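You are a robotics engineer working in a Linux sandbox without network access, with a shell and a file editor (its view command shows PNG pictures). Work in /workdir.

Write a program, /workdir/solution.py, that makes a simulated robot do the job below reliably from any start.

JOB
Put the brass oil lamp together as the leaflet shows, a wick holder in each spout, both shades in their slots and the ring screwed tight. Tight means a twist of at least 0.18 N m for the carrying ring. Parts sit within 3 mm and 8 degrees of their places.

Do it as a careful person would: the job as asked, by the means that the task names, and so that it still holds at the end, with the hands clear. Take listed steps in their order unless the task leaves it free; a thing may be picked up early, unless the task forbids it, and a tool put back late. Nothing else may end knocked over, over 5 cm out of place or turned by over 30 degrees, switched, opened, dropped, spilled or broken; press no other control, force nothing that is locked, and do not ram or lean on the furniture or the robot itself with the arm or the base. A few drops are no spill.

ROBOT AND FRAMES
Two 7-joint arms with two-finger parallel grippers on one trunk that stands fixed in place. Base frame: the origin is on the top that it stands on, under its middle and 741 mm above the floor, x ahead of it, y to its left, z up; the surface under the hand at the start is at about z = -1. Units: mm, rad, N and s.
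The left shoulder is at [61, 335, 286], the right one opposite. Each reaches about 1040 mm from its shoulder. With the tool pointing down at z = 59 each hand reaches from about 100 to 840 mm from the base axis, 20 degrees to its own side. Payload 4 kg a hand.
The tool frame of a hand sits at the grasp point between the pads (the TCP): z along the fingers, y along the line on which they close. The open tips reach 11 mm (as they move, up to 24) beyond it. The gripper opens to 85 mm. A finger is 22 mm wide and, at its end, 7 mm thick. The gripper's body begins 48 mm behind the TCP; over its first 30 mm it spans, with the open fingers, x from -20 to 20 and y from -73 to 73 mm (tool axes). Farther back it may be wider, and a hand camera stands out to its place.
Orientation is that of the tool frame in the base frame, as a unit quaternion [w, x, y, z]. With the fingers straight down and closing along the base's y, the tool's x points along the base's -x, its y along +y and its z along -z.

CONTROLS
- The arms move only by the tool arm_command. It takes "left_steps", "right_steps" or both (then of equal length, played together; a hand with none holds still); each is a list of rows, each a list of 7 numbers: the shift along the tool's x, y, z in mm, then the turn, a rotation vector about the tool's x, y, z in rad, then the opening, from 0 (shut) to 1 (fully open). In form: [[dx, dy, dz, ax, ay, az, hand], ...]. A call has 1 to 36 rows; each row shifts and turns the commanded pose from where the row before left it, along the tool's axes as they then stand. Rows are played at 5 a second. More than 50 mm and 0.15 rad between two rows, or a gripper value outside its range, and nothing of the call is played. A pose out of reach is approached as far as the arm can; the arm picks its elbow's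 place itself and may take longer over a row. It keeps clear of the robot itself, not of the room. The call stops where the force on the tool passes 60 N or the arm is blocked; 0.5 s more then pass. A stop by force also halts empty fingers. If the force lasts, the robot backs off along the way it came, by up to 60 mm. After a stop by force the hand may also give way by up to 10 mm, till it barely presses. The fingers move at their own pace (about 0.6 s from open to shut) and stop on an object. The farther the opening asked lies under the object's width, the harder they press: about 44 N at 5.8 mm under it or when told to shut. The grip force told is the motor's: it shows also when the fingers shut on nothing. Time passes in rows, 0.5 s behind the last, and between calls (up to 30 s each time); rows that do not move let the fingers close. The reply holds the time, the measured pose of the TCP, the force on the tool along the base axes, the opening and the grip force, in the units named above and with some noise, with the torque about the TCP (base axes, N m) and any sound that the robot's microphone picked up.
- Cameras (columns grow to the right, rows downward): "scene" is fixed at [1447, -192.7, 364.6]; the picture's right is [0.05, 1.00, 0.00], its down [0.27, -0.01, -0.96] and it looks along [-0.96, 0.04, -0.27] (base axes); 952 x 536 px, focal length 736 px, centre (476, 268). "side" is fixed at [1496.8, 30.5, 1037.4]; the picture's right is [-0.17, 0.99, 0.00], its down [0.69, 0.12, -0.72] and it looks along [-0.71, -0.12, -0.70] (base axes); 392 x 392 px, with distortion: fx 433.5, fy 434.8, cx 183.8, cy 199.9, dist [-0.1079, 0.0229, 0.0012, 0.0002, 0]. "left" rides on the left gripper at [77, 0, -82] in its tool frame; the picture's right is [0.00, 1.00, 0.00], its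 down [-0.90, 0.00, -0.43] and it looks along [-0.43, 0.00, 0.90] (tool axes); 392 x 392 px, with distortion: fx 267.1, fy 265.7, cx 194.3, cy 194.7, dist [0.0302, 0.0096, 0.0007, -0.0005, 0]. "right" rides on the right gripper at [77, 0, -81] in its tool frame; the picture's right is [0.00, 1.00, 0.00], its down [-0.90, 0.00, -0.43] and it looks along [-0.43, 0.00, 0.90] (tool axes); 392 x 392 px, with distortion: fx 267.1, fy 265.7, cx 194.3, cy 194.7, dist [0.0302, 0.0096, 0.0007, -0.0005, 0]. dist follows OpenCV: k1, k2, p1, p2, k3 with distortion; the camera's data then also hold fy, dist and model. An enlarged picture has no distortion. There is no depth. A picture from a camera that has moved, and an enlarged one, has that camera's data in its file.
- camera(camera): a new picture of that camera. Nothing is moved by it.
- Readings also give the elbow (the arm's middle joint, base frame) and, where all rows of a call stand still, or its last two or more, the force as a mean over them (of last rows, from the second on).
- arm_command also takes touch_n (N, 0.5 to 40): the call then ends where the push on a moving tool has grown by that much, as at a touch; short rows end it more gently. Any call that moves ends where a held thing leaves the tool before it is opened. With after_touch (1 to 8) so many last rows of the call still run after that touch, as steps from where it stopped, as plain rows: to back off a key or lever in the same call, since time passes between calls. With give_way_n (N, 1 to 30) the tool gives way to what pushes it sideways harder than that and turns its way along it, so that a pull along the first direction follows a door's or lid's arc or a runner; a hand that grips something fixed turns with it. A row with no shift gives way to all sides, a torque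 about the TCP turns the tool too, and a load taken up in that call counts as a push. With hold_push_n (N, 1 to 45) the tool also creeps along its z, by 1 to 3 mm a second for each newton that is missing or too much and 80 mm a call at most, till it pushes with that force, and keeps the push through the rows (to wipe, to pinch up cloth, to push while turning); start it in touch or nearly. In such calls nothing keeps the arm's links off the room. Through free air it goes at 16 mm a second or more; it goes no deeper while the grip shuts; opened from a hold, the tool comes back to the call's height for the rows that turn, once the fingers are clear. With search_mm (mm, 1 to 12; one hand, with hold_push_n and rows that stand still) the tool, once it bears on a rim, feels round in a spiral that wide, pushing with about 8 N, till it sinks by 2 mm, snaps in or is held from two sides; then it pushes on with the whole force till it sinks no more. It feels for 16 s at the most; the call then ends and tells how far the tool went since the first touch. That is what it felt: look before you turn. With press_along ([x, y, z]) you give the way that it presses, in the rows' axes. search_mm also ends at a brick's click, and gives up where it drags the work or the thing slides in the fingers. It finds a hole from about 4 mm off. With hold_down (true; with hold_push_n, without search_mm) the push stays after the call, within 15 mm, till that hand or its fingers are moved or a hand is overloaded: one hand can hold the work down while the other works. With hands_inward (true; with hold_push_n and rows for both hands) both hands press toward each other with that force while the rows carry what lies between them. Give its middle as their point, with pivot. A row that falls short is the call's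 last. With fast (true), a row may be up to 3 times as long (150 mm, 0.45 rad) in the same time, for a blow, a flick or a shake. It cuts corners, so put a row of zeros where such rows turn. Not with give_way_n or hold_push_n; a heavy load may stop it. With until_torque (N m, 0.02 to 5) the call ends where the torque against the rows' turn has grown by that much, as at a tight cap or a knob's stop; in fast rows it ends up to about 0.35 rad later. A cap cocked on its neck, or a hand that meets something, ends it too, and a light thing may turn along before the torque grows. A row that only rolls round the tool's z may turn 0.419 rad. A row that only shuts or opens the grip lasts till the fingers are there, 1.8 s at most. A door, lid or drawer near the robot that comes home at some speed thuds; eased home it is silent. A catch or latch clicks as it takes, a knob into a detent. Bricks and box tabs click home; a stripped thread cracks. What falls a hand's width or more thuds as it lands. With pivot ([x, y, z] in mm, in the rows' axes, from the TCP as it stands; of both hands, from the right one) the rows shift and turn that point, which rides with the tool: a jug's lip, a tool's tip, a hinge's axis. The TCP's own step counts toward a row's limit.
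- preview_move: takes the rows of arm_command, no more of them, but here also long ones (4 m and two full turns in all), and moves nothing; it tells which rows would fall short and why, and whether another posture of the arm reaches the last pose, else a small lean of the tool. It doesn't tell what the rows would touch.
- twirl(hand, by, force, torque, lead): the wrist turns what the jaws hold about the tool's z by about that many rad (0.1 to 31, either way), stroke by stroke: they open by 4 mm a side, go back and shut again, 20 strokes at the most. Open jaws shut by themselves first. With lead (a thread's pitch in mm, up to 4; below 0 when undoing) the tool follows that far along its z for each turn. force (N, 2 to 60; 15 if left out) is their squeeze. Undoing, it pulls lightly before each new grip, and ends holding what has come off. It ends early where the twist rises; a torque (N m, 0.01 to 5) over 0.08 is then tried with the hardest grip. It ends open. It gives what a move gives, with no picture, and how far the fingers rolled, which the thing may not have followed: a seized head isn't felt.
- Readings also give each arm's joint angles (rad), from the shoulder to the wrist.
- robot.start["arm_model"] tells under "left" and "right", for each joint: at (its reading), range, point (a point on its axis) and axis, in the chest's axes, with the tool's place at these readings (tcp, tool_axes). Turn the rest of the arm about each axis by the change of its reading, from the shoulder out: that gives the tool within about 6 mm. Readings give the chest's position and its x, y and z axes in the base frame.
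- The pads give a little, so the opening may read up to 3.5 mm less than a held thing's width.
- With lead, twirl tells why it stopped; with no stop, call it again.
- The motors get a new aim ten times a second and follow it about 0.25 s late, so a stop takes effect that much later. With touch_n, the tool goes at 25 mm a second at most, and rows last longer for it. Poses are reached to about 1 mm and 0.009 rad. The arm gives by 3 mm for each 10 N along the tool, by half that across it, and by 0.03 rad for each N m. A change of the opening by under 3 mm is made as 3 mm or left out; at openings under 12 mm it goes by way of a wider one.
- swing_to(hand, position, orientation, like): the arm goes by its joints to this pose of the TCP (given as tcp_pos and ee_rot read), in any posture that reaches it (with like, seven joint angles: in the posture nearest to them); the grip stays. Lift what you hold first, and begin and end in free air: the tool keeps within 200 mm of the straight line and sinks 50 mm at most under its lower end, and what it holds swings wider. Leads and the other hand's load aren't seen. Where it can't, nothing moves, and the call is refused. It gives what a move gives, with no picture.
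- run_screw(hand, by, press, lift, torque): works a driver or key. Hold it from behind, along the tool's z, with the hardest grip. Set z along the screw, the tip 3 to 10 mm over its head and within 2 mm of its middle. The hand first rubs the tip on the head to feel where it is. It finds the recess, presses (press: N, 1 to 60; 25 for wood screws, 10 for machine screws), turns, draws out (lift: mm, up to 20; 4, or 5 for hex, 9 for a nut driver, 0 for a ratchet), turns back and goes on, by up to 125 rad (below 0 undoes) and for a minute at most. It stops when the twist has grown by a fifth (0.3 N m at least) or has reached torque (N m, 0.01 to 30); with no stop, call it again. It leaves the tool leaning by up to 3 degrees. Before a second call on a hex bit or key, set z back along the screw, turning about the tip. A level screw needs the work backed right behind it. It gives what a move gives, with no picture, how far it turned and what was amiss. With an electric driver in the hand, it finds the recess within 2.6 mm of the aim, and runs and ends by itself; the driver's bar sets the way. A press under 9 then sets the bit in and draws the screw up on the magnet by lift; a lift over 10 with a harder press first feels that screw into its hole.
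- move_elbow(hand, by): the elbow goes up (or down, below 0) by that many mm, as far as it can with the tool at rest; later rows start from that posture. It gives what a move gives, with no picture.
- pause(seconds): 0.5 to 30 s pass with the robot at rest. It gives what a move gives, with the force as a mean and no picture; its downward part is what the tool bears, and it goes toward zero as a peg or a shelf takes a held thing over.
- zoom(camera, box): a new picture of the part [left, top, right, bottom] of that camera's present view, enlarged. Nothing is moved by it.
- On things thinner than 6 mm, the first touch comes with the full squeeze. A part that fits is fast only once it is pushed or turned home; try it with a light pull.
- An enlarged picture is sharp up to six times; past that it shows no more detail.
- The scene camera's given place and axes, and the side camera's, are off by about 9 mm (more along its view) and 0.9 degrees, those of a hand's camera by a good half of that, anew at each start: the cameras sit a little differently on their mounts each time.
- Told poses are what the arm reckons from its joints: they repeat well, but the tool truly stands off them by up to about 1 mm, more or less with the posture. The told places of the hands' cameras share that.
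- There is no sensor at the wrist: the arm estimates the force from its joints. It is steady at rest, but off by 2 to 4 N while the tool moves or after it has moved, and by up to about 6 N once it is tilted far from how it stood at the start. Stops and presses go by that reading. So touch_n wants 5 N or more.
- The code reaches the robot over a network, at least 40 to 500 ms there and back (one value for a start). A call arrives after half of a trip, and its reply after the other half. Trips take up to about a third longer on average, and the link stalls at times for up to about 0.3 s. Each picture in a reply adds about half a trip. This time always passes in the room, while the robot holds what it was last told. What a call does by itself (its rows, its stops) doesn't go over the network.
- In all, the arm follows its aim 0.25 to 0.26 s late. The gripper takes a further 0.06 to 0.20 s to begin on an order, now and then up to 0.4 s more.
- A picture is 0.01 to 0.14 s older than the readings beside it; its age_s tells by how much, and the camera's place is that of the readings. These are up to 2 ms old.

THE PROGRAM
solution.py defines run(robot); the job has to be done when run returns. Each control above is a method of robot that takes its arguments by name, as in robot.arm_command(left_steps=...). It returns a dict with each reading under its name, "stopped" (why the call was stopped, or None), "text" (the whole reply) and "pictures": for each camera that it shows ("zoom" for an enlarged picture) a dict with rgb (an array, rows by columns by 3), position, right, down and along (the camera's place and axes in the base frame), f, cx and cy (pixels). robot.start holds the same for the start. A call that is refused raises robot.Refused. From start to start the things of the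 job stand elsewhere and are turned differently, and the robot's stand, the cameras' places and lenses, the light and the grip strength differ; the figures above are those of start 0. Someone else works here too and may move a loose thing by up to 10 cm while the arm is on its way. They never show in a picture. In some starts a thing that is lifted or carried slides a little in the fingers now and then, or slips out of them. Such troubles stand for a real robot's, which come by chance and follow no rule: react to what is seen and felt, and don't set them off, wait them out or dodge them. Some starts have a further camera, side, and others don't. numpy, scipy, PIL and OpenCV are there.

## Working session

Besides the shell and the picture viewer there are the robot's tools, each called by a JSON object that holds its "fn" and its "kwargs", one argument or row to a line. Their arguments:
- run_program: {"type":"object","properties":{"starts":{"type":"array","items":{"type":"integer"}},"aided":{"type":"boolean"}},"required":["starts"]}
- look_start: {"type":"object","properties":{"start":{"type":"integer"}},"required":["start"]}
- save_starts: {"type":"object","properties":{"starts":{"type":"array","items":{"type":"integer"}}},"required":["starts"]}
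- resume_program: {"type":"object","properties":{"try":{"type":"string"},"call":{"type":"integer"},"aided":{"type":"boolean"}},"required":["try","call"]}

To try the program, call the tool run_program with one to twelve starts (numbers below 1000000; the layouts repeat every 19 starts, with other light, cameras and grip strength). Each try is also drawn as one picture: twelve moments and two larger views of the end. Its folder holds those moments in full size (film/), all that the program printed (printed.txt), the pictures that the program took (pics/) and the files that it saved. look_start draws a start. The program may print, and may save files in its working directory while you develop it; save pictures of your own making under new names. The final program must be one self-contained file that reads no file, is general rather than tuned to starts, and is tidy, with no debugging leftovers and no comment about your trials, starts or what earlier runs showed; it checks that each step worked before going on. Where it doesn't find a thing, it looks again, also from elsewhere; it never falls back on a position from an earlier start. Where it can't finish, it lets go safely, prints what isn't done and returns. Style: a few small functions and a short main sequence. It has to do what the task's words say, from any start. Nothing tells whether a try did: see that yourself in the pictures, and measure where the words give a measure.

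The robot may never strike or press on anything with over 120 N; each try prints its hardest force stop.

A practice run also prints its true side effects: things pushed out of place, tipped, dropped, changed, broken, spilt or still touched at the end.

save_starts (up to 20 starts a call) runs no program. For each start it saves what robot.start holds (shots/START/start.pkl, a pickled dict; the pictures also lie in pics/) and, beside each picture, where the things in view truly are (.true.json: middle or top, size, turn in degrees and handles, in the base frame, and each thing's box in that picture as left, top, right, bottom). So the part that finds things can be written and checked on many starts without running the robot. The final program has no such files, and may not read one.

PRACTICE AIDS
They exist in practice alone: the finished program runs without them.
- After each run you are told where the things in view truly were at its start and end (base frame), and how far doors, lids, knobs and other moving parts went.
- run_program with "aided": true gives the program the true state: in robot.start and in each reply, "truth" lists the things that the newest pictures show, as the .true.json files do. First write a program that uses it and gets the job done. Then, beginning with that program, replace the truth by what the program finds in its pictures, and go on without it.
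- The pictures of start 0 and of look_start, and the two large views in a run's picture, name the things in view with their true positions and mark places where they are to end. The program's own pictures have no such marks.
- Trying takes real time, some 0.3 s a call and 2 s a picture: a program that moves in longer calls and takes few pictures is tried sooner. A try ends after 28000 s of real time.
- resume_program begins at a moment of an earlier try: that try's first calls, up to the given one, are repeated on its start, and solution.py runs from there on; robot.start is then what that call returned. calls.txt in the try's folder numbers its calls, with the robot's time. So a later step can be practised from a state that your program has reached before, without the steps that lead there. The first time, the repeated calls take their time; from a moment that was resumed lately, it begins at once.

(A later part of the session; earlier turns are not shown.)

{"fn": "run_program", "kwargs": {
  "starts": [160,166,167,173,174,175,176,178,179,180,181]
}}

```text
start 160: the program ran to its end; ended at 1421 s after 1059 calls; force stops 0; side effects: none; picture: runs/056_start160/film.png
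truly, at the start (base frame, mm): lamp foot middle [401.0, -91.0, 98.0], turned 32.0 degrees; vase turning middle [277.0, 9.0, 14.0], turned -128.0 degrees; ball turning middle [235.0, 245.0, 3.0], turned 150.0 degrees; oil font middle [548.0, -226.0, 11.0], turned 167.0 degrees; wick holder middle [448.0, 116.0, 11.0], turned -101.0 degrees; wick holder middle [73.0, 67.0, 11.0], turned -162.0 degrees; wick holder middle [414.0, 174.0, 11.0], turned -1.0 degrees; wick holder middle [292.0, -180.0, 11.0], turned 12.0 degrees; font cover middle [532.0, 13.0, 0.0], turned -14.0 degrees; shade arm middle [681.0, -395.0, -1.0], turned -29.0 degrees; lamp shade middle [229.0, 94.0, 32.0], turned 116.0 degrees; lamp shade middle [197.0, 159.0, 32.0], turned 116.0 degrees; spool turning middle [420.0, 68.0, 13.0], turned -171.0 degrees; wooden collar middle [370.0, 150.0, -1.0], turned -60.0 degrees; carrying ring middle [295.0, 193.0, 1.0], turned -29.0 degrees; oil lamp leaflet middle [348.0, -477.0, 125.0], turned 142.0 degrees
truly, at the end (base frame, mm): lamp foot middle [407.0, -87.0, 98.0], turned 31.0 degrees; vase turning middle [407.0, -86.0, 36.0], turned -157.0 degrees; ball turning middle [408.0, -87.0, 67.0], turned 134.0 degrees; oil font middle [406.0, -86.0, 95.0], turned -149.0 degrees; wick holder middle [467.0, -101.0, 113.0], turned -74.0 degrees; wick holder middle [391.0, -147.0, 113.0], turned -144.0 degrees; wick holder middle [346.0, -72.0, 113.0], turned -17.0 degrees; wick holder middle [421.0, -27.0, 113.0], turned 1.0 degrees; font cover middle [407.0, -86.0, 120.0], turned -13.0 degrees; shade arm middle [407.0, -86.0, 133.0], turned 30.0 degrees; lamp shade middle [344.0, -123.0, 162.0], turned 30.0 degrees; lamp shade middle [469.0, -51.0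, 162.0], turned 30.0 degrees; spool turning middle [407.0, -86.0, 159.0], turned -157.0 degrees; wooden collar middle [407.0, -87.0, 185.0], turned -62.0 degrees; carrying ring middle [407.0, -87.0, 218.0], turned -59.0 degrees; oil lamp leaflet middle [348.0, -477.0, 125.0], turned 142.0 degrees
Setback: the font is not as it was.
Setback: the shade is not in the hand.
Setback: the shade does not sit in its place.
The lamp is put together.

start 166: the program ran to its end; ended at 938 s after 752 calls; force stops 0; side effects: none; picture: runs/056_start166/film.png
truly, at the start (base frame, mm): lamp foot middle [326.0, -198.0, 104.0], turned 120.0 degrees; vase turning middle [366.0, -368.0, 20.0], turned 66.0 degrees; ball turning middle [344.0, -58.0, 9.0], turned -69.0 degrees; oil font middle [460.0, -525.0, 17.0], turned 62.0 degrees; wick holder middle [253.0, -6.0, 18.0], turned -124.0 degrees; wick holder middle [115.0, 227.0, 18.0], turned 77.0 degrees; wick holder middle [272.0, -91.0, 18.0], turned 5.0 degrees; wick holder middle [189.0, -179.0, 18.0], turned -88.0 degrees; font cover middle [445.0, -345.0, 6.0], turned -176.0 degrees; shade arm middle [562.0, -266.0, 5.0], turned 121.0 degrees; lamp shade middle [223.0, 65.0, 39.0], turned 128.0 degrees; lamp shade middle [179.0, 122.0, 39.0], turned 128.0 degrees; spool turning middle [221.0, -246.0, 19.0], turned 24.0 degrees; wooden collar middle [268.0, 106.0, 5.0], turned 23.0 degrees; carrying ring middle [342.0, 27.0, 7.0], turned 9.0 degrees; oil lamp leaflet middle [229.0, -583.0, 132.0], turned 129.0 degrees
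truly, at the end (base frame, mm): lamp foot middle [327.0, -197.0, 104.0], turned 119.0 degrees; vase turning middle [328.0, -197.0, 42.0], turned 98.0 degrees; ball turning middle [328.0, -198.0, 73.0], turned -53.0 degrees; oil font middle [328.0, -197.0, 101.0], turned 120.0 degrees; wick holder middle [267.0, -181.0, 120.0], turned -106.0 degrees; wick holder middle [343.0, -138.0, 120.0], turned 79.0 degrees; wick holder middle [388.0, -213.0, 120.0], turned 18.0 degrees; wick holder middle [311.0, -257.0, 120.0], turned -117.0 degrees; font cover middle [328.0, -198.0, 126.0], turned -174.0 degrees; shade arm middle [327.0, -198.0, 139.0], turned 119.0 degrees; lamp shade middle [363.0, -260.0, 169.0], turned 120.0 degrees; lamp shade middle [292.0, -136.0, 169.0], turned 119.0 degrees; spool turning middle [328.0, -197.0, 165.0], turned 23.0 degrees; wooden collar middle [328.0, -197.0, 191.0], turned 37.0 degrees; carrying ring middle [327.0, -197.0, 224.0], turned 69.0 degrees; oil lamp leaflet middle [229.0, -583.0, 132.0], turned 129.0 degrees
The lamp is put together.

start 167: the program ran to its end; ended at 1079 s after 739 calls; force stops 0; side effects: none; picture: runs/056_start167/film.png
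truly, at the start (base frame, mm): lamp foot middle [426.0, -154.0, 105.0], turned 142.0 degrees; vase turning middle [840.0, -209.0, 21.0], turned 154.0 degrees; ball turning middle [374.0, -27.0, 10.0], turned 29.0 degrees; oil font middle [601.0, -230.0, 18.0], turned 146.0 degrees; wick holder middle [277.0, -200.0, 18.0], turned 74.0 degrees; wick holder middle [49.0, 197.0, 18.0], turned 160.0 degrees; wick holder middle [161.0, -169.0, 18.0], turned 130.0 degrees; wick holder middle [125.0, -58.0, 18.0], turned -22.0 degrees; font cover middle [635.0, -68.0, 7.0], turned -37.0 degrees; shade arm middle [768.0, -319.0, 6.0], turned -42.0 degrees; lamp shade middle [289.0, 5.0, 39.0], turned 143.0 degrees; lamp shade middle [232.0, 48.0, 39.0], turned 143.0 degrees; spool turning middle [201.0, 166.0, 20.0], turned -18.0 degrees; wooden collar middle [511.0, 59.0, 6.0], turned 104.0 degrees; carrying ring middle [334.0, 114.0, 8.0], turned -133.0 degrees; oil lamp leaflet middle [405.0, -464.0, 132.0], turned 153.0 degrees
truly, at the end (base frame, mm): lamp foot middle [427.0, -155.0, 105.0], turned 141.0 degrees; vase turning middle [427.0, -155.0, 43.0], turned 130.0 degrees; ball turning middle [426.0, -155.0, 74.0], turned 35.0 degrees; oil font middle [427.0, -155.0, 102.0], turned 141.0 degrees; wick holder middle [421.0, -93.0, 120.0], turned 68.0 degrees; wick holder middle [488.0, -147.0, 120.0], turned -179.0 degrees; wick holder middle [433.0, -216.0, 120.0], turned 118.0 degrees; wick holder middle [366.0, -161.0, 120.0], turned -32.0 degrees; font cover middle [426.0, -154.0, 126.0], turned -31.0 degrees; shade arm middle [426.0, -155.0, 139.0], turned -39.0 degrees; lamp shade middle [370.0, -109.0, 169.0], turned 141.0 degrees; lamp shade middle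 [482.0, -200.0, 169.0], turned 141.0 degrees; spool turning middle [427.0, -155.0, 165.0], turned -12.0 degrees; wooden collar middle [427.0, -155.0, 191.0], turned 109.0 degrees; carrying ring middle [427.0, -155.0, 225.0], turned 82.0 degrees; oil lamp leaflet middle [405.0, -464.0, 132.0], turned 153.0 degrees
The lamp is put together.

start 173: the program ran to its end; ended at 1125 s after 773 calls; force stops 0; side effects: none; picture: runs/056_start173/film.png
truly, at the start (base frame, mm): lamp foot middle [434.0, -124.0, 100.0], turned -150.0 degrees; vase turning middle [804.0, -241.0, 16.0], turned -95.0 degrees; ball turning middle [282.0, 196.0, 5.0], turned 18.0 degrees; oil font middle [637.0, -129.0, 13.0], turned -38.0 degrees; wick holder middle [557.0, 26.0, 14.0], turned 52.0 degrees; wick holder middle [271.0, 269.0, 14.0], turned 36.0 degrees; wick holder middle [352.0, 4.0, 14.0], turned -91.0 degrees; wick holder middle [259.0, -124.0, 14.0], turned -14.0 degrees; font cover middle [410.0, 120.0, 2.0], turned 151.0 degrees; shade arm middle [706.0, -35.0, 1.0], turned 158.0 degrees; lamp shade middle [301.0, 89.0, 35.0], turned 147.0 degrees; lamp shade middle [241.0, 129.0, 35.0], turned 147.0 degrees; spool turning middle [253.0, -186.0, 15.0], turned 145.0 degrees; wooden collar middle [184.0, 299.0, 1.0], turned 160.0 degrees; carrying ring middle [498.0, 82.0, 3.0], turned 176.0 degrees; oil lamp leaflet middle [644.0, -453.0, 128.0], turned 141.0 degrees
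truly, at the end (base frame, mm): lamp foot middle [434.0, -124.0, 100.0], turned -150.0 degrees; vase turning middle [434.0, -124.0, 38.0], turned -107.0 degrees; ball turning middle [434.0, -124.0, 69.0], turned 73.0 degrees; oil font middle [434.0, -124.0, 97.0], turned 28.0 degrees; wick holder middle [416.0, -184.0, 116.0], turned 48.0 degrees; wick holder middle [493.0, -142.0, 116.0], turned 32.0 degrees; wick holder middle [374.0, -106.0, 116.0], turned -89.0 degrees; wick holder middle [452.0, -64.0, 116.0], turned -16.0 degrees; font cover middle [434.0, -124.0, 122.0], turned 165.0 degrees; shade arm middle [434.0, -123.0, 135.0], turned -151.0 degrees; lamp shade middle [496.0, -88.0, 164.0], turned -151.0 degrees; lamp shade middle [370.0, -158.0, 164.0], turned -151.0 degrees; spool turning middle [434.0, -124.0, 161.0], turned 144.0 degrees; wooden collar middle [434.0, -123.0, 187.0], turned 160.0 degrees; carrying ring middle [434.0, -124.0, 220.0], turned -16.0 degrees; oil lamp leaflet middle [644.0, -453.0, 128.0], turned 141.0 degrees
The lamp is put together.

start 174: the program ran to its end; ended at 1209 s after 805 calls; force stops 0; side effects: none; picture: runs/056_start174/film.png
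truly, at the start (base frame, mm): lamp foot middle [544.0, -43.0, 96.0], turned 71.0 degrees; vase turning middle [419.0, -270.0, 12.0], turned -141.0 degrees; ball turning middle [497.0, -217.0, 1.0], turned -152.0 degrees; oil font middle [664.0, -387.0, 9.0], turned -113.0 degrees; wick holder middle [263.0, -41.0, 9.0], turned 31.0 degrees; wick holder middle [152.0, 162.0, 9.0], turned 36.0 degrees; wick holder middle [310.0, 241.0, 9.0], turned 160.0 degrees; wick holder middle [248.0, -111.0, 9.0], turned 125.0 degrees; font cover middle [784.0, -130.0, -2.0], turned 174.0 degrees; shade arm middle [696.0, -262.0, -3.0], turned 127.0 degrees; lamp shade middle [340.0, 40.0, 30.0], turned 175.0 degrees; lamp shade middle [269.0, 46.0, 30.0], turned 175.0 degrees; spool turning middle [367.0, -88.0, 11.0], turned 163.0 degrees; wooden collar middle [376.0, 104.0, -3.0], turned -136.0 degrees; carrying ring middle [192.0, 248.0, -1.0], turned -83.0 degrees; oil lamp leaflet middle [447.0, -476.0, 123.0], turned 142.0 degrees
truly, at the end (base frame, mm): lamp foot middle [544.0, -44.0, 96.0], turned 71.0 degrees; vase turning middle [544.0, -44.0, 34.0], turned -138.0 degrees; ball turning middle [544.0, -43.0, 65.0], turned -166.0 degrees; oil font middle [545.0, -43.0, 93.0], turned 73.0 degrees; wick holder middle [600.0, -15.0, 111.0], turned 31.0 degrees; wick holder middle [490.0, -73.0, 111.0], turned 175.0 degrees; wick holder middle [516.0, 12.0, 111.0], turned 127.0 degrees; font cover middle [544.0, -44.0, 118.0], turned -173.0 degrees; shade arm middle [544.0, -43.0, 131.0], turned -108.0 degrees; lamp shade middle [522.0, -112.0, 160.0], turned -108.0 degrees; lamp shade middle [567.0, 24.0, 160.0], turned -108.0 degrees; spool turning middle [544.0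, -44.0, 156.0], turned 145.0 degrees; wooden collar middle [544.0, -44.0, 182.0], turned -141.0 degrees; carrying ring middle [544.0, -44.0, 216.0], turned -171.0 degrees; oil lamp leaflet middle [447.0, -476.0, 123.0], turned 142.0 degrees
The lamp is put together.

start 175: the program ran to its end; ended at 1006 s after 804 calls; force stops 0; side effects: none; picture: runs/056_start175/film.png
truly, at the start (base frame, mm): lamp foot middle [557.0, -281.0, 104.0], turned -157.0 degrees; vase turning middle [699.0, -213.0, 20.0], turned -97.0 degrees; ball turning middle [502.0, 5.0, 9.0], turned -21.0 degrees; oil font middle [716.0, -464.0, 17.0], turned -3.0 degrees; wick holder middle [301.0, 122.0, 18.0], turned -168.0 degrees; wick holder middle [364.0, 100.0, 18.0], turned 22.0 degrees; wick holder middle [290.0, -168.0, 18.0], turned -8.0 degrees; wick holder middle [378.0, 154.0, 18.0], turned -70.0 degrees; font cover middle [365.0, -243.0, 6.0], turned -177.0 degrees; shade arm middle [848.0, -279.0, 5.0], turned 154.0 degrees; lamp shade middle [258.0, 21.0, 39.0], turned 130.0 degrees; lamp shade middle [211.0, 76.0, 39.0], turned 130.0 degrees; spool turning middle [449.0, -69.0, 19.0], turned -60.0 degrees; wooden collar middle [257.0, 196.0, 5.0], turned -56.0 degrees; carrying ring middle [390.0, -135.0, 7.0], turned -76.0 degrees; oil lamp leaflet middle [358.0, -496.0, 132.0], turned 145.0 degrees
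truly, at the end (base frame, mm): lamp foot middle [557.0, -281.0, 104.0], turned -157.0 degrees; vase turning middle [557.0, -281.0, 42.0], turned -94.0 degrees; ball turning middle [557.0, -280.0, 73.0], turned -7.0 degrees; oil font middle [558.0, -281.0, 101.0], turned 25.0 degrees; wick holder middle [578.0, -222.0, 120.0], turned -155.0 degrees; wick holder middle [616.0, -302.0, 120.0], turned 21.0 degrees; wick holder middle [536.0, -339.0, 120.0], turned -14.0 degrees; wick holder middle [499.0, -260.0, 120.0], turned -62.0 degrees; font cover middle [557.0, -280.0, 126.0], turned 178.0 degrees; shade arm middle [558.0, -281.0, 139.0], turned -156.0 degrees; lamp shade middle [492.0, -311.0, 169.0], turned 24.0 degrees; lamp shade middle [623.0, -251.0, 169.0], turned -156.0 degrees; spool turning middle [557.0, -280.0, 165.0], turned -50.0 degrees; wooden collar middle [557.0, -280.0, 191.0], turned -46.0 degrees; carrying ring middle [557.0, -281.0, 224.0], turned -23.0 degrees; oil lamp leaflet middle [358.0, -496.0, 132.0], turned 145.0 degrees
Setback: the font is not in the hand.
The lamp is put together.

start 176: the program ran to its end; ended at 1330 s after 850 calls; force stops 0; side effects: none; picture: runs/056_start176/film.png
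truly, at the start (base frame, mm): lamp foot middle [352.0, -408.0, 96.0], turned 26.0 degrees; vase turning middle [586.0, -523.0, 12.0], turned -96.0 degrees; ball turning middle [102.0, -152.0, 1.0], turned 19.0 degrees; oil font middle [486.0, -599.0, 9.0], turned 46.0 degrees; wick holder middle [322.0, 24.0, 10.0], turned 111.0 degrees; wick holder middle [348.0, 77.0, 10.0], turned -30.0 degrees; wick holder middle [481.0, -149.0, 10.0], turned 84.0 degrees; wick holder middle [395.0, 83.0, 10.0], turned -155.0 degrees; font cover middle [357.0, -95.0, -2.0], turned -9.0 degrees; shade arm middle [478.0, -249.0, -3.0], turned 114.0 degrees; lamp shade middle [223.0, 22.0, 31.0], turned 129.0 degrees; lamp shade middle [177.0, 77.0, 31.0], turned 129.0 degrees; spool turning middle [384.0, -199.0, 11.0], turned -28.0 degrees; wooden collar middle [109.0, -210.0, -3.0], turned -134.0 degrees; carrying ring middle [290.0, 151.0, -1.0], turned -10.0 degrees; oil lamp leaflet middle [203.0, -593.0, 124.0], turned 125.0 degrees
truly, at the end (base frame, mm): lamp foot middle [353.0, -411.0, 96.0], turned 26.0 degrees; vase turning middle [353.0, -412.0, 34.0], turned -107.0 degrees; ball turning middle [353.0, -412.0, 65.0], turned 60.0 degrees; oil font middle [353.0, -411.0, 93.0], turned 25.0 degrees; wick holder middle [332.0, -469.0, 111.0], turned 45.0 degrees; wick holder middle [411.0, -432.0, 111.0], turned -34.0 degrees; wick holder middle [373.0, -353.0, 111.0], turned 96.0 degrees; wick holder middle [294.0, -391.0, 111.0], turned -174.0 degrees; font cover middle [353.0, -412.0, 118.0], turned 16.0 degrees; shade arm middle [353.0, -411.0, 131.0], turned 26.0 degrees; lamp shade middle [287.0, -442.0, 160.0], turned -154.0 degrees; lamp shade middle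 [417.0, -380.0, 160.0], turned 26.0 degrees; spool turning middle [353.0, -411.0, 157.0], turned -33.0 degrees; wooden collar middle [353.0, -411.0, 183.0], turned -92.0 degrees; carrying ring middle [353.0, -411.0, 216.0], turned -21.0 degrees; oil lamp leaflet middle [203.0, -593.0, 124.0], turned 125.0 degrees
Setback: the left hand did not get through.
The lamp is put together.

start 178: the program ran to its end; ended at 2598 s after 2488 calls; force stops 0; side effects: lamp shade0 on the floor; picture: runs/056_start178/film.png
truly, at the start (base frame, mm): lamp foot middle [535.0, -120.0, 104.0], turned -65.0 degrees; vase turning middle [361.0, -16.0, 20.0], turned -75.0 degrees; ball turning middle [394.0, 64.0, 9.0], turned 101.0 degrees; oil font middle [666.0, -237.0, 17.0], turned -150.0 degrees; wick holder middle [66.0, 40.0, 17.0], turned 30.0 degrees; wick holder middle [222.0, 67.0, 17.0], turned 63.0 degrees; wick holder middle [319.0, 74.0, 17.0], turned 77.0 degrees; wick holder middle [213.0, -52.0, 17.0], turned -129.0 degrees; font cover middle [467.0, 149.0, 6.0], turned 89.0 degrees; shade arm middle [578.0, -363.0, 5.0], turned -62.0 degrees; lamp shade middle [253.0, 142.0, 38.0], turned 138.0 degrees; lamp shade middle [199.0, 190.0, 38.0], turned 138.0 degrees; spool turning middle [405.0, -71.0, 19.0], turned 25.0 degrees; wooden collar middle [88.0, 242.0, 5.0], turned -8.0 degrees; carrying ring middle [364.0, 166.0, 7.0], turned -29.0 degrees; oil lamp leaflet middle [415.0, -500.0, 131.0], turned 141.0 degrees
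truly, at the end (base frame, mm): lamp foot middle [534.0, -120.0, 104.0], turned -65.0 degrees; vase turning middle [534.0, -120.0, 42.0], turned -93.0 degrees; ball turning middle [535.0, -121.0, 73.0], turned 102.0 degrees; oil font middle [534.0, -120.0, 101.0], turned 115.0 degrees; wick holder middle [593.0, -142.0, 119.0], turned -80.0 degrees; wick holder middle [556.0, -62.0, 119.0], turned 53.0 degrees; wick holder middle [476.0, -99.0, 119.0], turned 88.0 degrees; wick holder middle [513.0, -179.0, 119.0], turned -150.0 degrees; font cover middle [534.0, -121.0, 126.0], turned 73.0 degrees; shade arm middle [534.0, -121.0, 139.0], turned -66.0 degrees; lamp shade middle [45.0, 1172.0, -740.0], turned -157.0 degrees; lamp shade middle [505.0, -56.0, 168.0], turned 114.0 degrees; spool turning middle [534.0, -121.0, 165.0], turned 18.0 degrees; wooden collar middle [534.0, -121.0, 190.0], turned -29.0 degrees; carrying ring middle [534.0, -120.0, 224.0], turned -117.0 degrees; oil lamp leaflet middle [415.0, -500.0, 131.0], turned 141.0 degrees
Setback: the font is not in the hand.
Setback: the font is no longer there.
Setback: the shade does not sit in its place.
Not fitted: shade.

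start 179: the program ran to its end; ended at 1097 s after 788 calls; force stops 0; side effects: none; picture: runs/056_start179/film.png
truly, at the start (base frame, mm): lamp foot middle [401.0, -91.0, 102.0], turned 32.0 degrees; vase turning middle [277.0, 9.0, 18.0], turned -128.0 degrees; ball turning middle [235.0, 245.0, 7.0], turned 150.0 degrees; oil font middle [548.0, -226.0, 15.0], turned 167.0 degrees; wick holder middle [448.0, 116.0, 15.0], turned -101.0 degrees; wick holder middle [73.0, 67.0, 15.0], turned -162.0 degrees; wick holder middle [414.0, 174.0, 15.0], turned -1.0 degrees; wick holder middle [292.0, -180.0, 15.0], turned 12.0 degrees; font cover middle [532.0, 13.0, 4.0], turned -14.0 degrees; shade arm middle [681.0, -395.0, 3.0], turned -29.0 degrees; lamp shade middle [229.0, 94.0, 36.0], turned 116.0 degrees; lamp shade middle [197.0, 159.0, 36.0], turned 116.0 degrees; spool turning middle [420.0, 68.0, 17.0], turned -171.0 degrees; wooden collar middle [370.0, 150.0, 3.0], turned -60.0 degrees; carrying ring middle [295.0, 193.0, 5.0], turned -29.0 degrees; oil lamp leaflet middle [348.0, -477.0, 129.0], turned 142.0 degrees
truly, at the end (base frame, mm): lamp foot middle [401.0, -91.0, 102.0], turned 31.0 degrees; vase turning middle [402.0, -91.0, 40.0], turned -153.0 degrees; ball turning middle [402.0, -91.0, 71.0], turned 135.0 degrees; oil font middle [401.0, -91.0, 98.0], turned -150.0 degrees; wick holder middle [341.0, -75.0, 117.0], turned -104.0 degrees; wick holder middle [417.0, -31.0, 117.0], turned 109.0 degrees; wick holder middle [461.0, -106.0, 117.0], turned -17.0 degrees; wick holder middle [385.0, -150.0, 117.0], turned 26.0 degrees; font cover middle [402.0, -92.0, 123.0], turned -30.0 degrees; shade arm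 middle [402.0, -91.0, 136.0], turned 30.0 degrees; lamp shade middle [340.0, -127.0, 166.0], turned 30.0 degrees; lamp shade middle [463.0, -54.0, 166.0], turned 30.0 degrees; spool turning middle [401.0, -90.0, 162.0], turned -156.0 degrees; wooden collar middle [401.0, -91.0, 188.0], turned -61.0 degrees; carrying ring middle [401.0, -91.0, 222.0], turned -36.0 degrees; oil lamp leaflet middle [348.0, -477.0, 129.0], turned 142.0 degrees
The lamp is put together.

start 180: the program ran to its end; ended at 985 s after 778 calls; force stops 0; side effects: none; picture: runs/056_start180/film.png
truly, at the start (base frame, mm): lamp foot middle [239.0, -187.0, 103.0], turned 139.0 degrees; vase turning middle [445.0, -166.0, 19.0], turned -39.0 degrees; ball turning middle [516.0, -239.0, 8.0], turned 24.0 degrees; oil font middle [578.0, -393.0, 16.0], turned 73.0 degrees; wick holder middle [356.0, 83.0, 16.0], turned 107.0 degrees; wick holder middle [273.0, -32.0, 16.0], turned -74.0 degrees; wick holder middle [257.0, 129.0, 16.0], turned 9.0 degrees; wick holder middle [319.0, 57.0, 16.0], turned -72.0 degrees; font cover middle [592.0, -220.0, 5.0], turned 82.0 degrees; shade arm middle [706.0, -316.0, 4.0], turned 155.0 degrees; lamp shade middle [238.0, 39.0, 37.0], turned 132.0 degrees; lamp shade middle [190.0, 92.0, 37.0], turned 132.0 degrees; spool turning middle [378.0, 46.0, 18.0], turned -148.0 degrees; wooden collar middle [470.0, -72.0, 4.0], turned -27.0 degrees; carrying ring middle [181.0, 213.0, 6.0], turned -146.0 degrees; oil lamp leaflet middle [418.0, -603.0, 130.0], turned 131.0 degrees
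truly, at the end (base frame, mm): lamp foot middle [239.0, -187.0, 103.0], turned 139.0 degrees; vase turning middle [239.0, -187.0, 40.0], turned -85.0 degrees; ball turning middle [238.0, -188.0, 71.0], turned -30.0 degrees; oil font middle [239.0, -186.0, 99.0], turned -41.0 degrees; wick holder middle [176.0, -191.0, 118.0], turned 128.0 degrees; wick holder middle [300.0, -182.0, 118.0], turned -67.0 degrees; wick holder middle [243.0, -248.0, 118.0], turned 30.0 degrees; wick holder middle [234.0, -124.0, 118.0], turned -126.0 degrees; font cover middle [238.0, -187.0, 124.0], turned 85.0 degrees; shade arm middle [239.0, -186.0, 137.0], turned 139.0 degrees; lamp shade middle [184.0, -138.0, 167.0], turned 139.0 degrees; lamp shade middle [293.0, -233.0, 167.0], turned 139.0 degrees; spool turning middle [238.0, -187.0, 163.0], turned -174.0 degrees; wooden collar middle [239.0, -187.0, 189.0], turned -38.0 degrees; carrying ring middle [239.0, -187.0, 223.0], turned 87.0 degrees; oil lamp leaflet middle [418.0, -603.0, 130.0], turned 131.0 degrees
The lamp is put together.

start 181: the program ran to its end; ended at 777 s after 590 calls; force stops 0; side effects: none; picture: runs/056_start181/film.png
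truly, at the start (base frame, mm): lamp foot middle [405.0, -79.0, 105.0], turned 84.0 degrees; vase turning middle [543.0, -289.0, 21.0], turned 145.0 degrees; ball turning middle [295.0, 26.0, 10.0], turned 114.0 degrees; oil font middle [671.0, -150.0, 18.0], turned 18.0 degrees; wick holder middle [508.0, -219.0, 18.0], turned -2.0 degrees; wick holder middle [352.0, 55.0, 18.0], turned 177.0 degrees; wick holder middle [286.0, -149.0, 18.0], turned -12.0 degrees; wick holder middle [235.0, 200.0, 18.0], turned 43.0 degrees; font cover middle [580.0, -11.0, 7.0], turned 60.0 degrees; shade arm middle [797.0, -222.0, 6.0], turned -103.0 degrees; lamp shade middle [202.0, 67.0, 39.0], turned 125.0 degrees; lamp shade middle [161.0, 126.0, 39.0], turned 125.0 degrees; spool turning middle [394.0, 128.0, 20.0], turned -91.0 degrees; wooden collar middle [250.0, -20.0, 6.0], turned 104.0 degrees; carrying ring middle [64.0, 215.0, 8.0], turned -57.0 degrees; oil lamp leaflet middle [398.0, -426.0, 132.0], turned 155.0 degrees
truly, at the end (base frame, mm): lamp foot middle [405.0, -79.0, 105.0], turned 84.0 degrees; vase turning middle [405.0, -78.0, 43.0], turned 119.0 degrees; ball turning middle [406.0, -79.0, 74.0], turned 77.0 degrees; oil font middle [405.0, -78.0, 102.0], turned 84.0 degrees; wick holder middle [367.0, -29.0, 120.0], turned 5.0 degrees; wick holder middle [445.0, -127.0, 120.0], turned 170.0 degrees; wick holder middle [454.0, -39.0, 120.0], turned -52.0 degrees; wick holder middle [356.0, -117.0, 120.0], turned 34.0 degrees; font cover middle [404.0, -78.0, 127.0], turned 53.0 degrees; shade arm middle [797.0, -222.0, 6.0], turned -103.0 degrees; lamp shade middle [202.0, 67.0, 39.0], turned 125.0 degrees; lamp shade middle [161.0, 126.0,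 39.0], turned 125.0 degrees; spool turning middle [394.0, 128.0, 20.0], turned -91.0 degrees; wooden collar middle [250.0, -20.0, 6.0], turned 104.0 degrees; carrying ring middle [64.0, 215.0, 8.0], turned -57.0 degrees; oil lamp leaflet middle [398.0, -426.0, 132.0], turned 155.0 degrees
Setback: the shade arm cannot be taken where it is.
Setback: the shade arm cannot be taken where it is.
Setback: the shade arm cannot be taken where it is.
Setback: the shade arm cannot be taken where it is.
Setback: the shade arm cannot be taken where it is.
Setback: the shade arm cannot be taken where it is.
Setback: the shade arm cannot be taken where it is.
Setback: the shade arm cannot be taken where it is.
Setback: the shade arm cannot be taken where it is.
Setback: the shade arm cannot be taken where it is.
Setback: the shade arm cannot be taken where it is.
Setback: the shade arm cannot be taken where it is.
Setback: the shade arm cannot be taken where it is.
Setback: the shade arm cannot be taken where it is.
Setback: the shade arm cannot be taken where it is.
Not fitted: shade arm, spool, collar, carrying ring, shade, shade.
```

```bash
cd /workdir; ls -l --time-style=full-iso -d runs/056*/film.png | awk '{print $7,$9}'; grep -n "cannot be taken" -B45 -A12 src/*.py | cut -d- -f3- | cut -c1-130; sed -n 215,345p src/4_bench.py
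```

```text
00:00:00.000000000 runs/056_start160/film.png
00:00:00.000000000 runs/056_start166/film.png
00:00:00.000000000 runs/056_start167/film.png
00:00:00.000000000 runs/056_start173/film.png
00:00:00.000000000 runs/056_start174/film.png
00:00:00.000000000 runs/056_start175/film.png
00:00:00.000000000 runs/056_start176/film.png
00:00:00.000000000 runs/056_start178/film.png
00:00:00.000000000 runs/056_start179/film.png
00:00:00.000000000 runs/056_start180/film.png
00:00:00.000000000 runs/056_start181/film.png
        hand.go(shifted(attitude(angles_of(hand.at)[0], 0), axis))
        hand.set_opening(0)
        if not is_holding(hand):
            break
    return False


# ---------------------------------------------------------------- the job

def fit_part(bench, plan):
    """Brings the held part to its seat and makes sure that it sits there."""
    hand, seat = plan.hand, plan.seat
    for spiral in (2, 3.5, 5):
        goal = line_up(bench, plan)
        if slide_home(hand, seat, goal, spiral) or not is_holding(hand):
            break
        hand.move(shifted(hand.at, (goal[2, 3] + seat.depth + 15 - held_part(hand).pose[2, 3]) * UP), stride=10)
    else:
        raise Setback(f"the {seat.kind.name} does not go home")
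    drag = (held_part(hand).pose - goal)[:3, 3] * [1, 1, 0]
    tight = seat.kind is RING and is_holding(hand) and screw_tight(hand)
    bench.fitted[seat] = Part(seat.kind, pose(goal[:3, 3], held_part(hand).pose[:3, :3]) if tight else goal)
    if norm(drag) > 4:
        bench.move_lamp(pose(drag))
    by_faces, grasp = hand.load.is_on_shade_faces(), hand.at
    let_go(hand)
    if by_faces:
        straighten(bench, hand, seat, grasp)
    if seat.kind is not RING:
        inspect(bench, hand, [seat])
    elif not tight:
        del bench.fitted[seat]
    if seat not in bench.fitted:
        raise Setback(f"the {seat.kind.name} does not sit in its place")


def advance(bench, hands, seat):
    """Fits a part to the seat if one can be brought there; else moves one, or its neighbour, to a better place."""
    for part in bench.spare(seat.kind):
        if not part.examined and (part.kind is SHADE or part.kind is not RING and not part.is_upright()):
            examine(bench, hands, part.kind, part.middle)
    tries = (set_out(bench, hands, [plan for plan in options if plan.cost < limit])
             for limit, lists in zip((30, np.inf), itertools.tee(choices(bench, hands, seat))) for options in lists)
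    plan = next(filter(None, tries), None)
    if not plan:
src/5_job.py:508:        raise Setback(f"the {seat.kind.name} cannot be taken where it is")
    take(bench, plan)
    if plan.seat:
        fit_part(bench, plan)
    elif Part(plan.part.kind, plan.goal).is_on_edge():
        tip_over(bench, plan.hand, plan.goal)
    else:
        put_down(bench, plan.hand, plan.goal)
    plan.hand.raise_elbow()


def recover(bench, hands):
    """Frees the hand that was at work, takes it up and looks how things stand now."""
    def lift_clear(self, hand, way, gaps, opening, load):
        """Lifts the poses of a way, without dips, until each has its gap; tells whether that could be done."""
        def is_clear(T, least):
            in_reach = hand.strain(T) < np.inf or hand.strain(way[0]) > 8
            return in_reach and self.clearance(hand, T, opening, load) >= least

        for T, least in zip(way[1:-1], gaps[1:-1]):
            while not is_clear(T, least):
                T[2, 3] += 20
                if T[2, 3] > SAFE_HEIGHT + 40:
                    return False
        heights = ndimage.maximum_filter1d(way[:, 2, 3], 5)
        way[:, 2, 3] = np.minimum(np.maximum.accumulate(heights), np.maximum.accumulate(heights[::-1])[::-1])
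        way[:, 2, 3] = np.interp(range(len(way)), range(0, len(way), 3), way[::3, 2, 3])
        return all(is_clear(T, min(least, 12)) for T, least in zip(way[1:-1], gaps[1:-1]))


def approach(T):
    """The way in to a part: from behind, along the fingers, and last straight down."""
    lifted = shifted(T, 15 * UP)
    return [lifted @ pose((0, 0, -60)), lifted, T]


def deepest_hold(room, part, grip, tilt):
    """The hold that has the part as deep in the fingers as the table, its neighbours and its seat allow, if any."""
    plumb, turn = (turned("x", grip.roll) @ attitude(grip.heading, angle) for angle in (0, tilt))
    aim = plumb if grip.roll else turn
    twin = min(part.kind.twins(part.pose), key=lambda T: abs((T @ aim)[2, 1]) + (T @ aim)[2, 2])
    slant, snug, wide = angles_of(twin @ turn)[1], hand_boxes(grip.width + 3), hand_boxes(grip.width + JAW_PLAY)
    if not (LEAST_TILT < slant < MOST_TILT and is_level(part.kind, twin @ turn)):
        return None
    keep_off = np.vstack([part.kind.shape.skin(5)] + [SPOUT_RIM] * (part.kind is WICK and not grip.roll))
    around = room.points[room.tree.query_ball_point(part.middle, 70) if 20 < lean_of(part.pose) < 160 else []]
    for bite, corner in itertools.product(np.arange(grip.bite, grip.least_bite - 0.1, -0.5), (1, 0.5, 0, -0.5)):
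        touch = (corner * np.clip(slant / 30, -1, 1) * min(bite - 11, 0), 0, tip_depth(grip.width) - bite)
        tool = pose(grip.height * UP) @ turn @ inv(pose(touch))
        if (lowest(snug, twin @ tool) > room.table + grip.tip_gap and gap(snug, tool, keep_off) > 0
                and gap(wide, twin @ tool, around) > LEAST_GAP):
            return Hold(part.kind, tool, grip.width, abs(tilt - grip.tilt) / 10 + (grip.bite - bite) / 10 + grip.cost)
    return None


def holds(room, part):
    """The holds that a part allows as it rests."""
    def is_worth_trying(grip, tilt):
        if part.is_upright():
            return tilt >= -20 and (tilt % 10 == 0 or abs(tilt - grip.tilt) <= 10)
        return tilt % 15 == 0 or not grip.roll

    tries = itertools.product(part.kind.grips, range(-180, 180, 5))
    return filter(None, (deepest_hold(room, part, grip, tilt) for grip, tilt in tries if is_worth_trying(grip, tilt)))


def is_level(kind, T):
    """Whether both fingers of a tool at T are low enough for that kind of part."""
    return abs(T[2, 1]) < {BEAM_ON_EDGE: 0.8, SHADE: 0.65}.get(kind, 0.27)


def stations(room, hand, hold, poses, depth=0):
    """The few easiest of these poses of a part, well apart, as (effort, pose) pairs."""
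    chosen = []
    rated = [(room.effort(hand, T @ hold.tool, hold.width + JAW_PLAY, depth), T) for T in poses
             if is_level(hold.kind, T @ hold.tool) and lowest(hand_boxes(hold.width), T @ hold.tool) > room.table - 2]
    for effort, T in sorted(rated, key=first):
        if effort < np.inf and all(angle_between(T, other) > 25 for _, other in chosen):
            chosen.append((effort, T))
    return chosen[:5]


@dataclass(eq=False)
class Plan:
    """How a hand brings a part from one pose to another: onto a seat, or else onto the table."""
    hand: Hand
    hold: Hold
    part: Part
    start: np.ndarray
    goal: np.ndarray
    seat: Seat
    cost: float

    @property
    def grasp(self):
        return self.start @ self.hold.tool


def plans(bench, hands, part, goals, seat=None, surcharge=0):
    """Ways to bring a part to one of the goals in one hold; the ring's seat needs a hold that can spin it."""
    def drawbacks(hand, T):
        failures = sum(norm((T - old)[:3, 3]) < 15 and angle_between(T, old) < 20 for old in bench.failed_grasps)
        hidden = room.obstruction((approach(T)[0] @ hand.mount)[:3, 3], part)
        return 4 * failures + hidden + angle_between(hand.at, T) / 240

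    room, found = Room(bench, without=part), []
    for hold, hand in itertools.product(holds(room, part), hands):
        cannot_spin = seat and part.kind is RING and lean_of(hold.tool) < 179
        if cannot_spin or not any(is_level(part.kind, goal @ hold.tool) for goal in goals):
            continue
        starts = stations(room, hand, hold, part.kind.twins(part.pose))
        ends = stations(room, hand, hold, goals, seat.depth if seat else 0) if starts else []
        for taking, start in starts:
            cost = surcharge + hold.cost + taking + drawbacks(hand, start @ hold.tool)
            found += [Plan(hand, hold, part, start, goal, seat, cost + leaving + angle_between(start, goal) / 120)
                      for leaving, goal in ends]
    return found


def free_spots(bench, hands, part):
    """Roomy places on the table that both hands can reach, the best first."""
    free = bench.free.copy()
    for other in bench.loose + bench.lamp[:1]:
        free &= norm((CELLS - other.middle)[..., :2], axis=2) > min(other.kind.shape.radius, 100)
    space = ndimage.distance_transform_edt(free)[::4, ::4] * CELL
    rated, spots = [], []
    for spot, around in zip(CELLS[::4, ::4].reshape(-1, 3), space.ravel()):
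        if around > part.kind.shape.radius + 5 and spot[0] > 150:
            strain = sum(min(hand.strain(shifted(attitude(0, 0), spot + 100 * UP)), 8) for hand in hands)
            rated.append((strain + 200 / around + norm(spot - part.middle) / 200, spot))
    for _, spot in sorted(rated, key=first):
        if all(norm(spot - other) > 70 for other in spots):
            spots.append(spot)
    return spots[:5]


def resting_poses(bench, kind, turn, spot):
    """The poses of a part that is so turned on a spot of the table, facing all ways."""
    resting = Part(kind, turn).moved_to(np.zeros(3)).set_on(bench.table)
    return pose(spot) @ turned("z", np.arange(0, 360, 15)[:, None]) @ resting.pose


def plans_to_stand(bench, hands, part, spots):
    """Ways to stand a part upright on one of the spots; one that is on its edge is leaned past its balance."""
```

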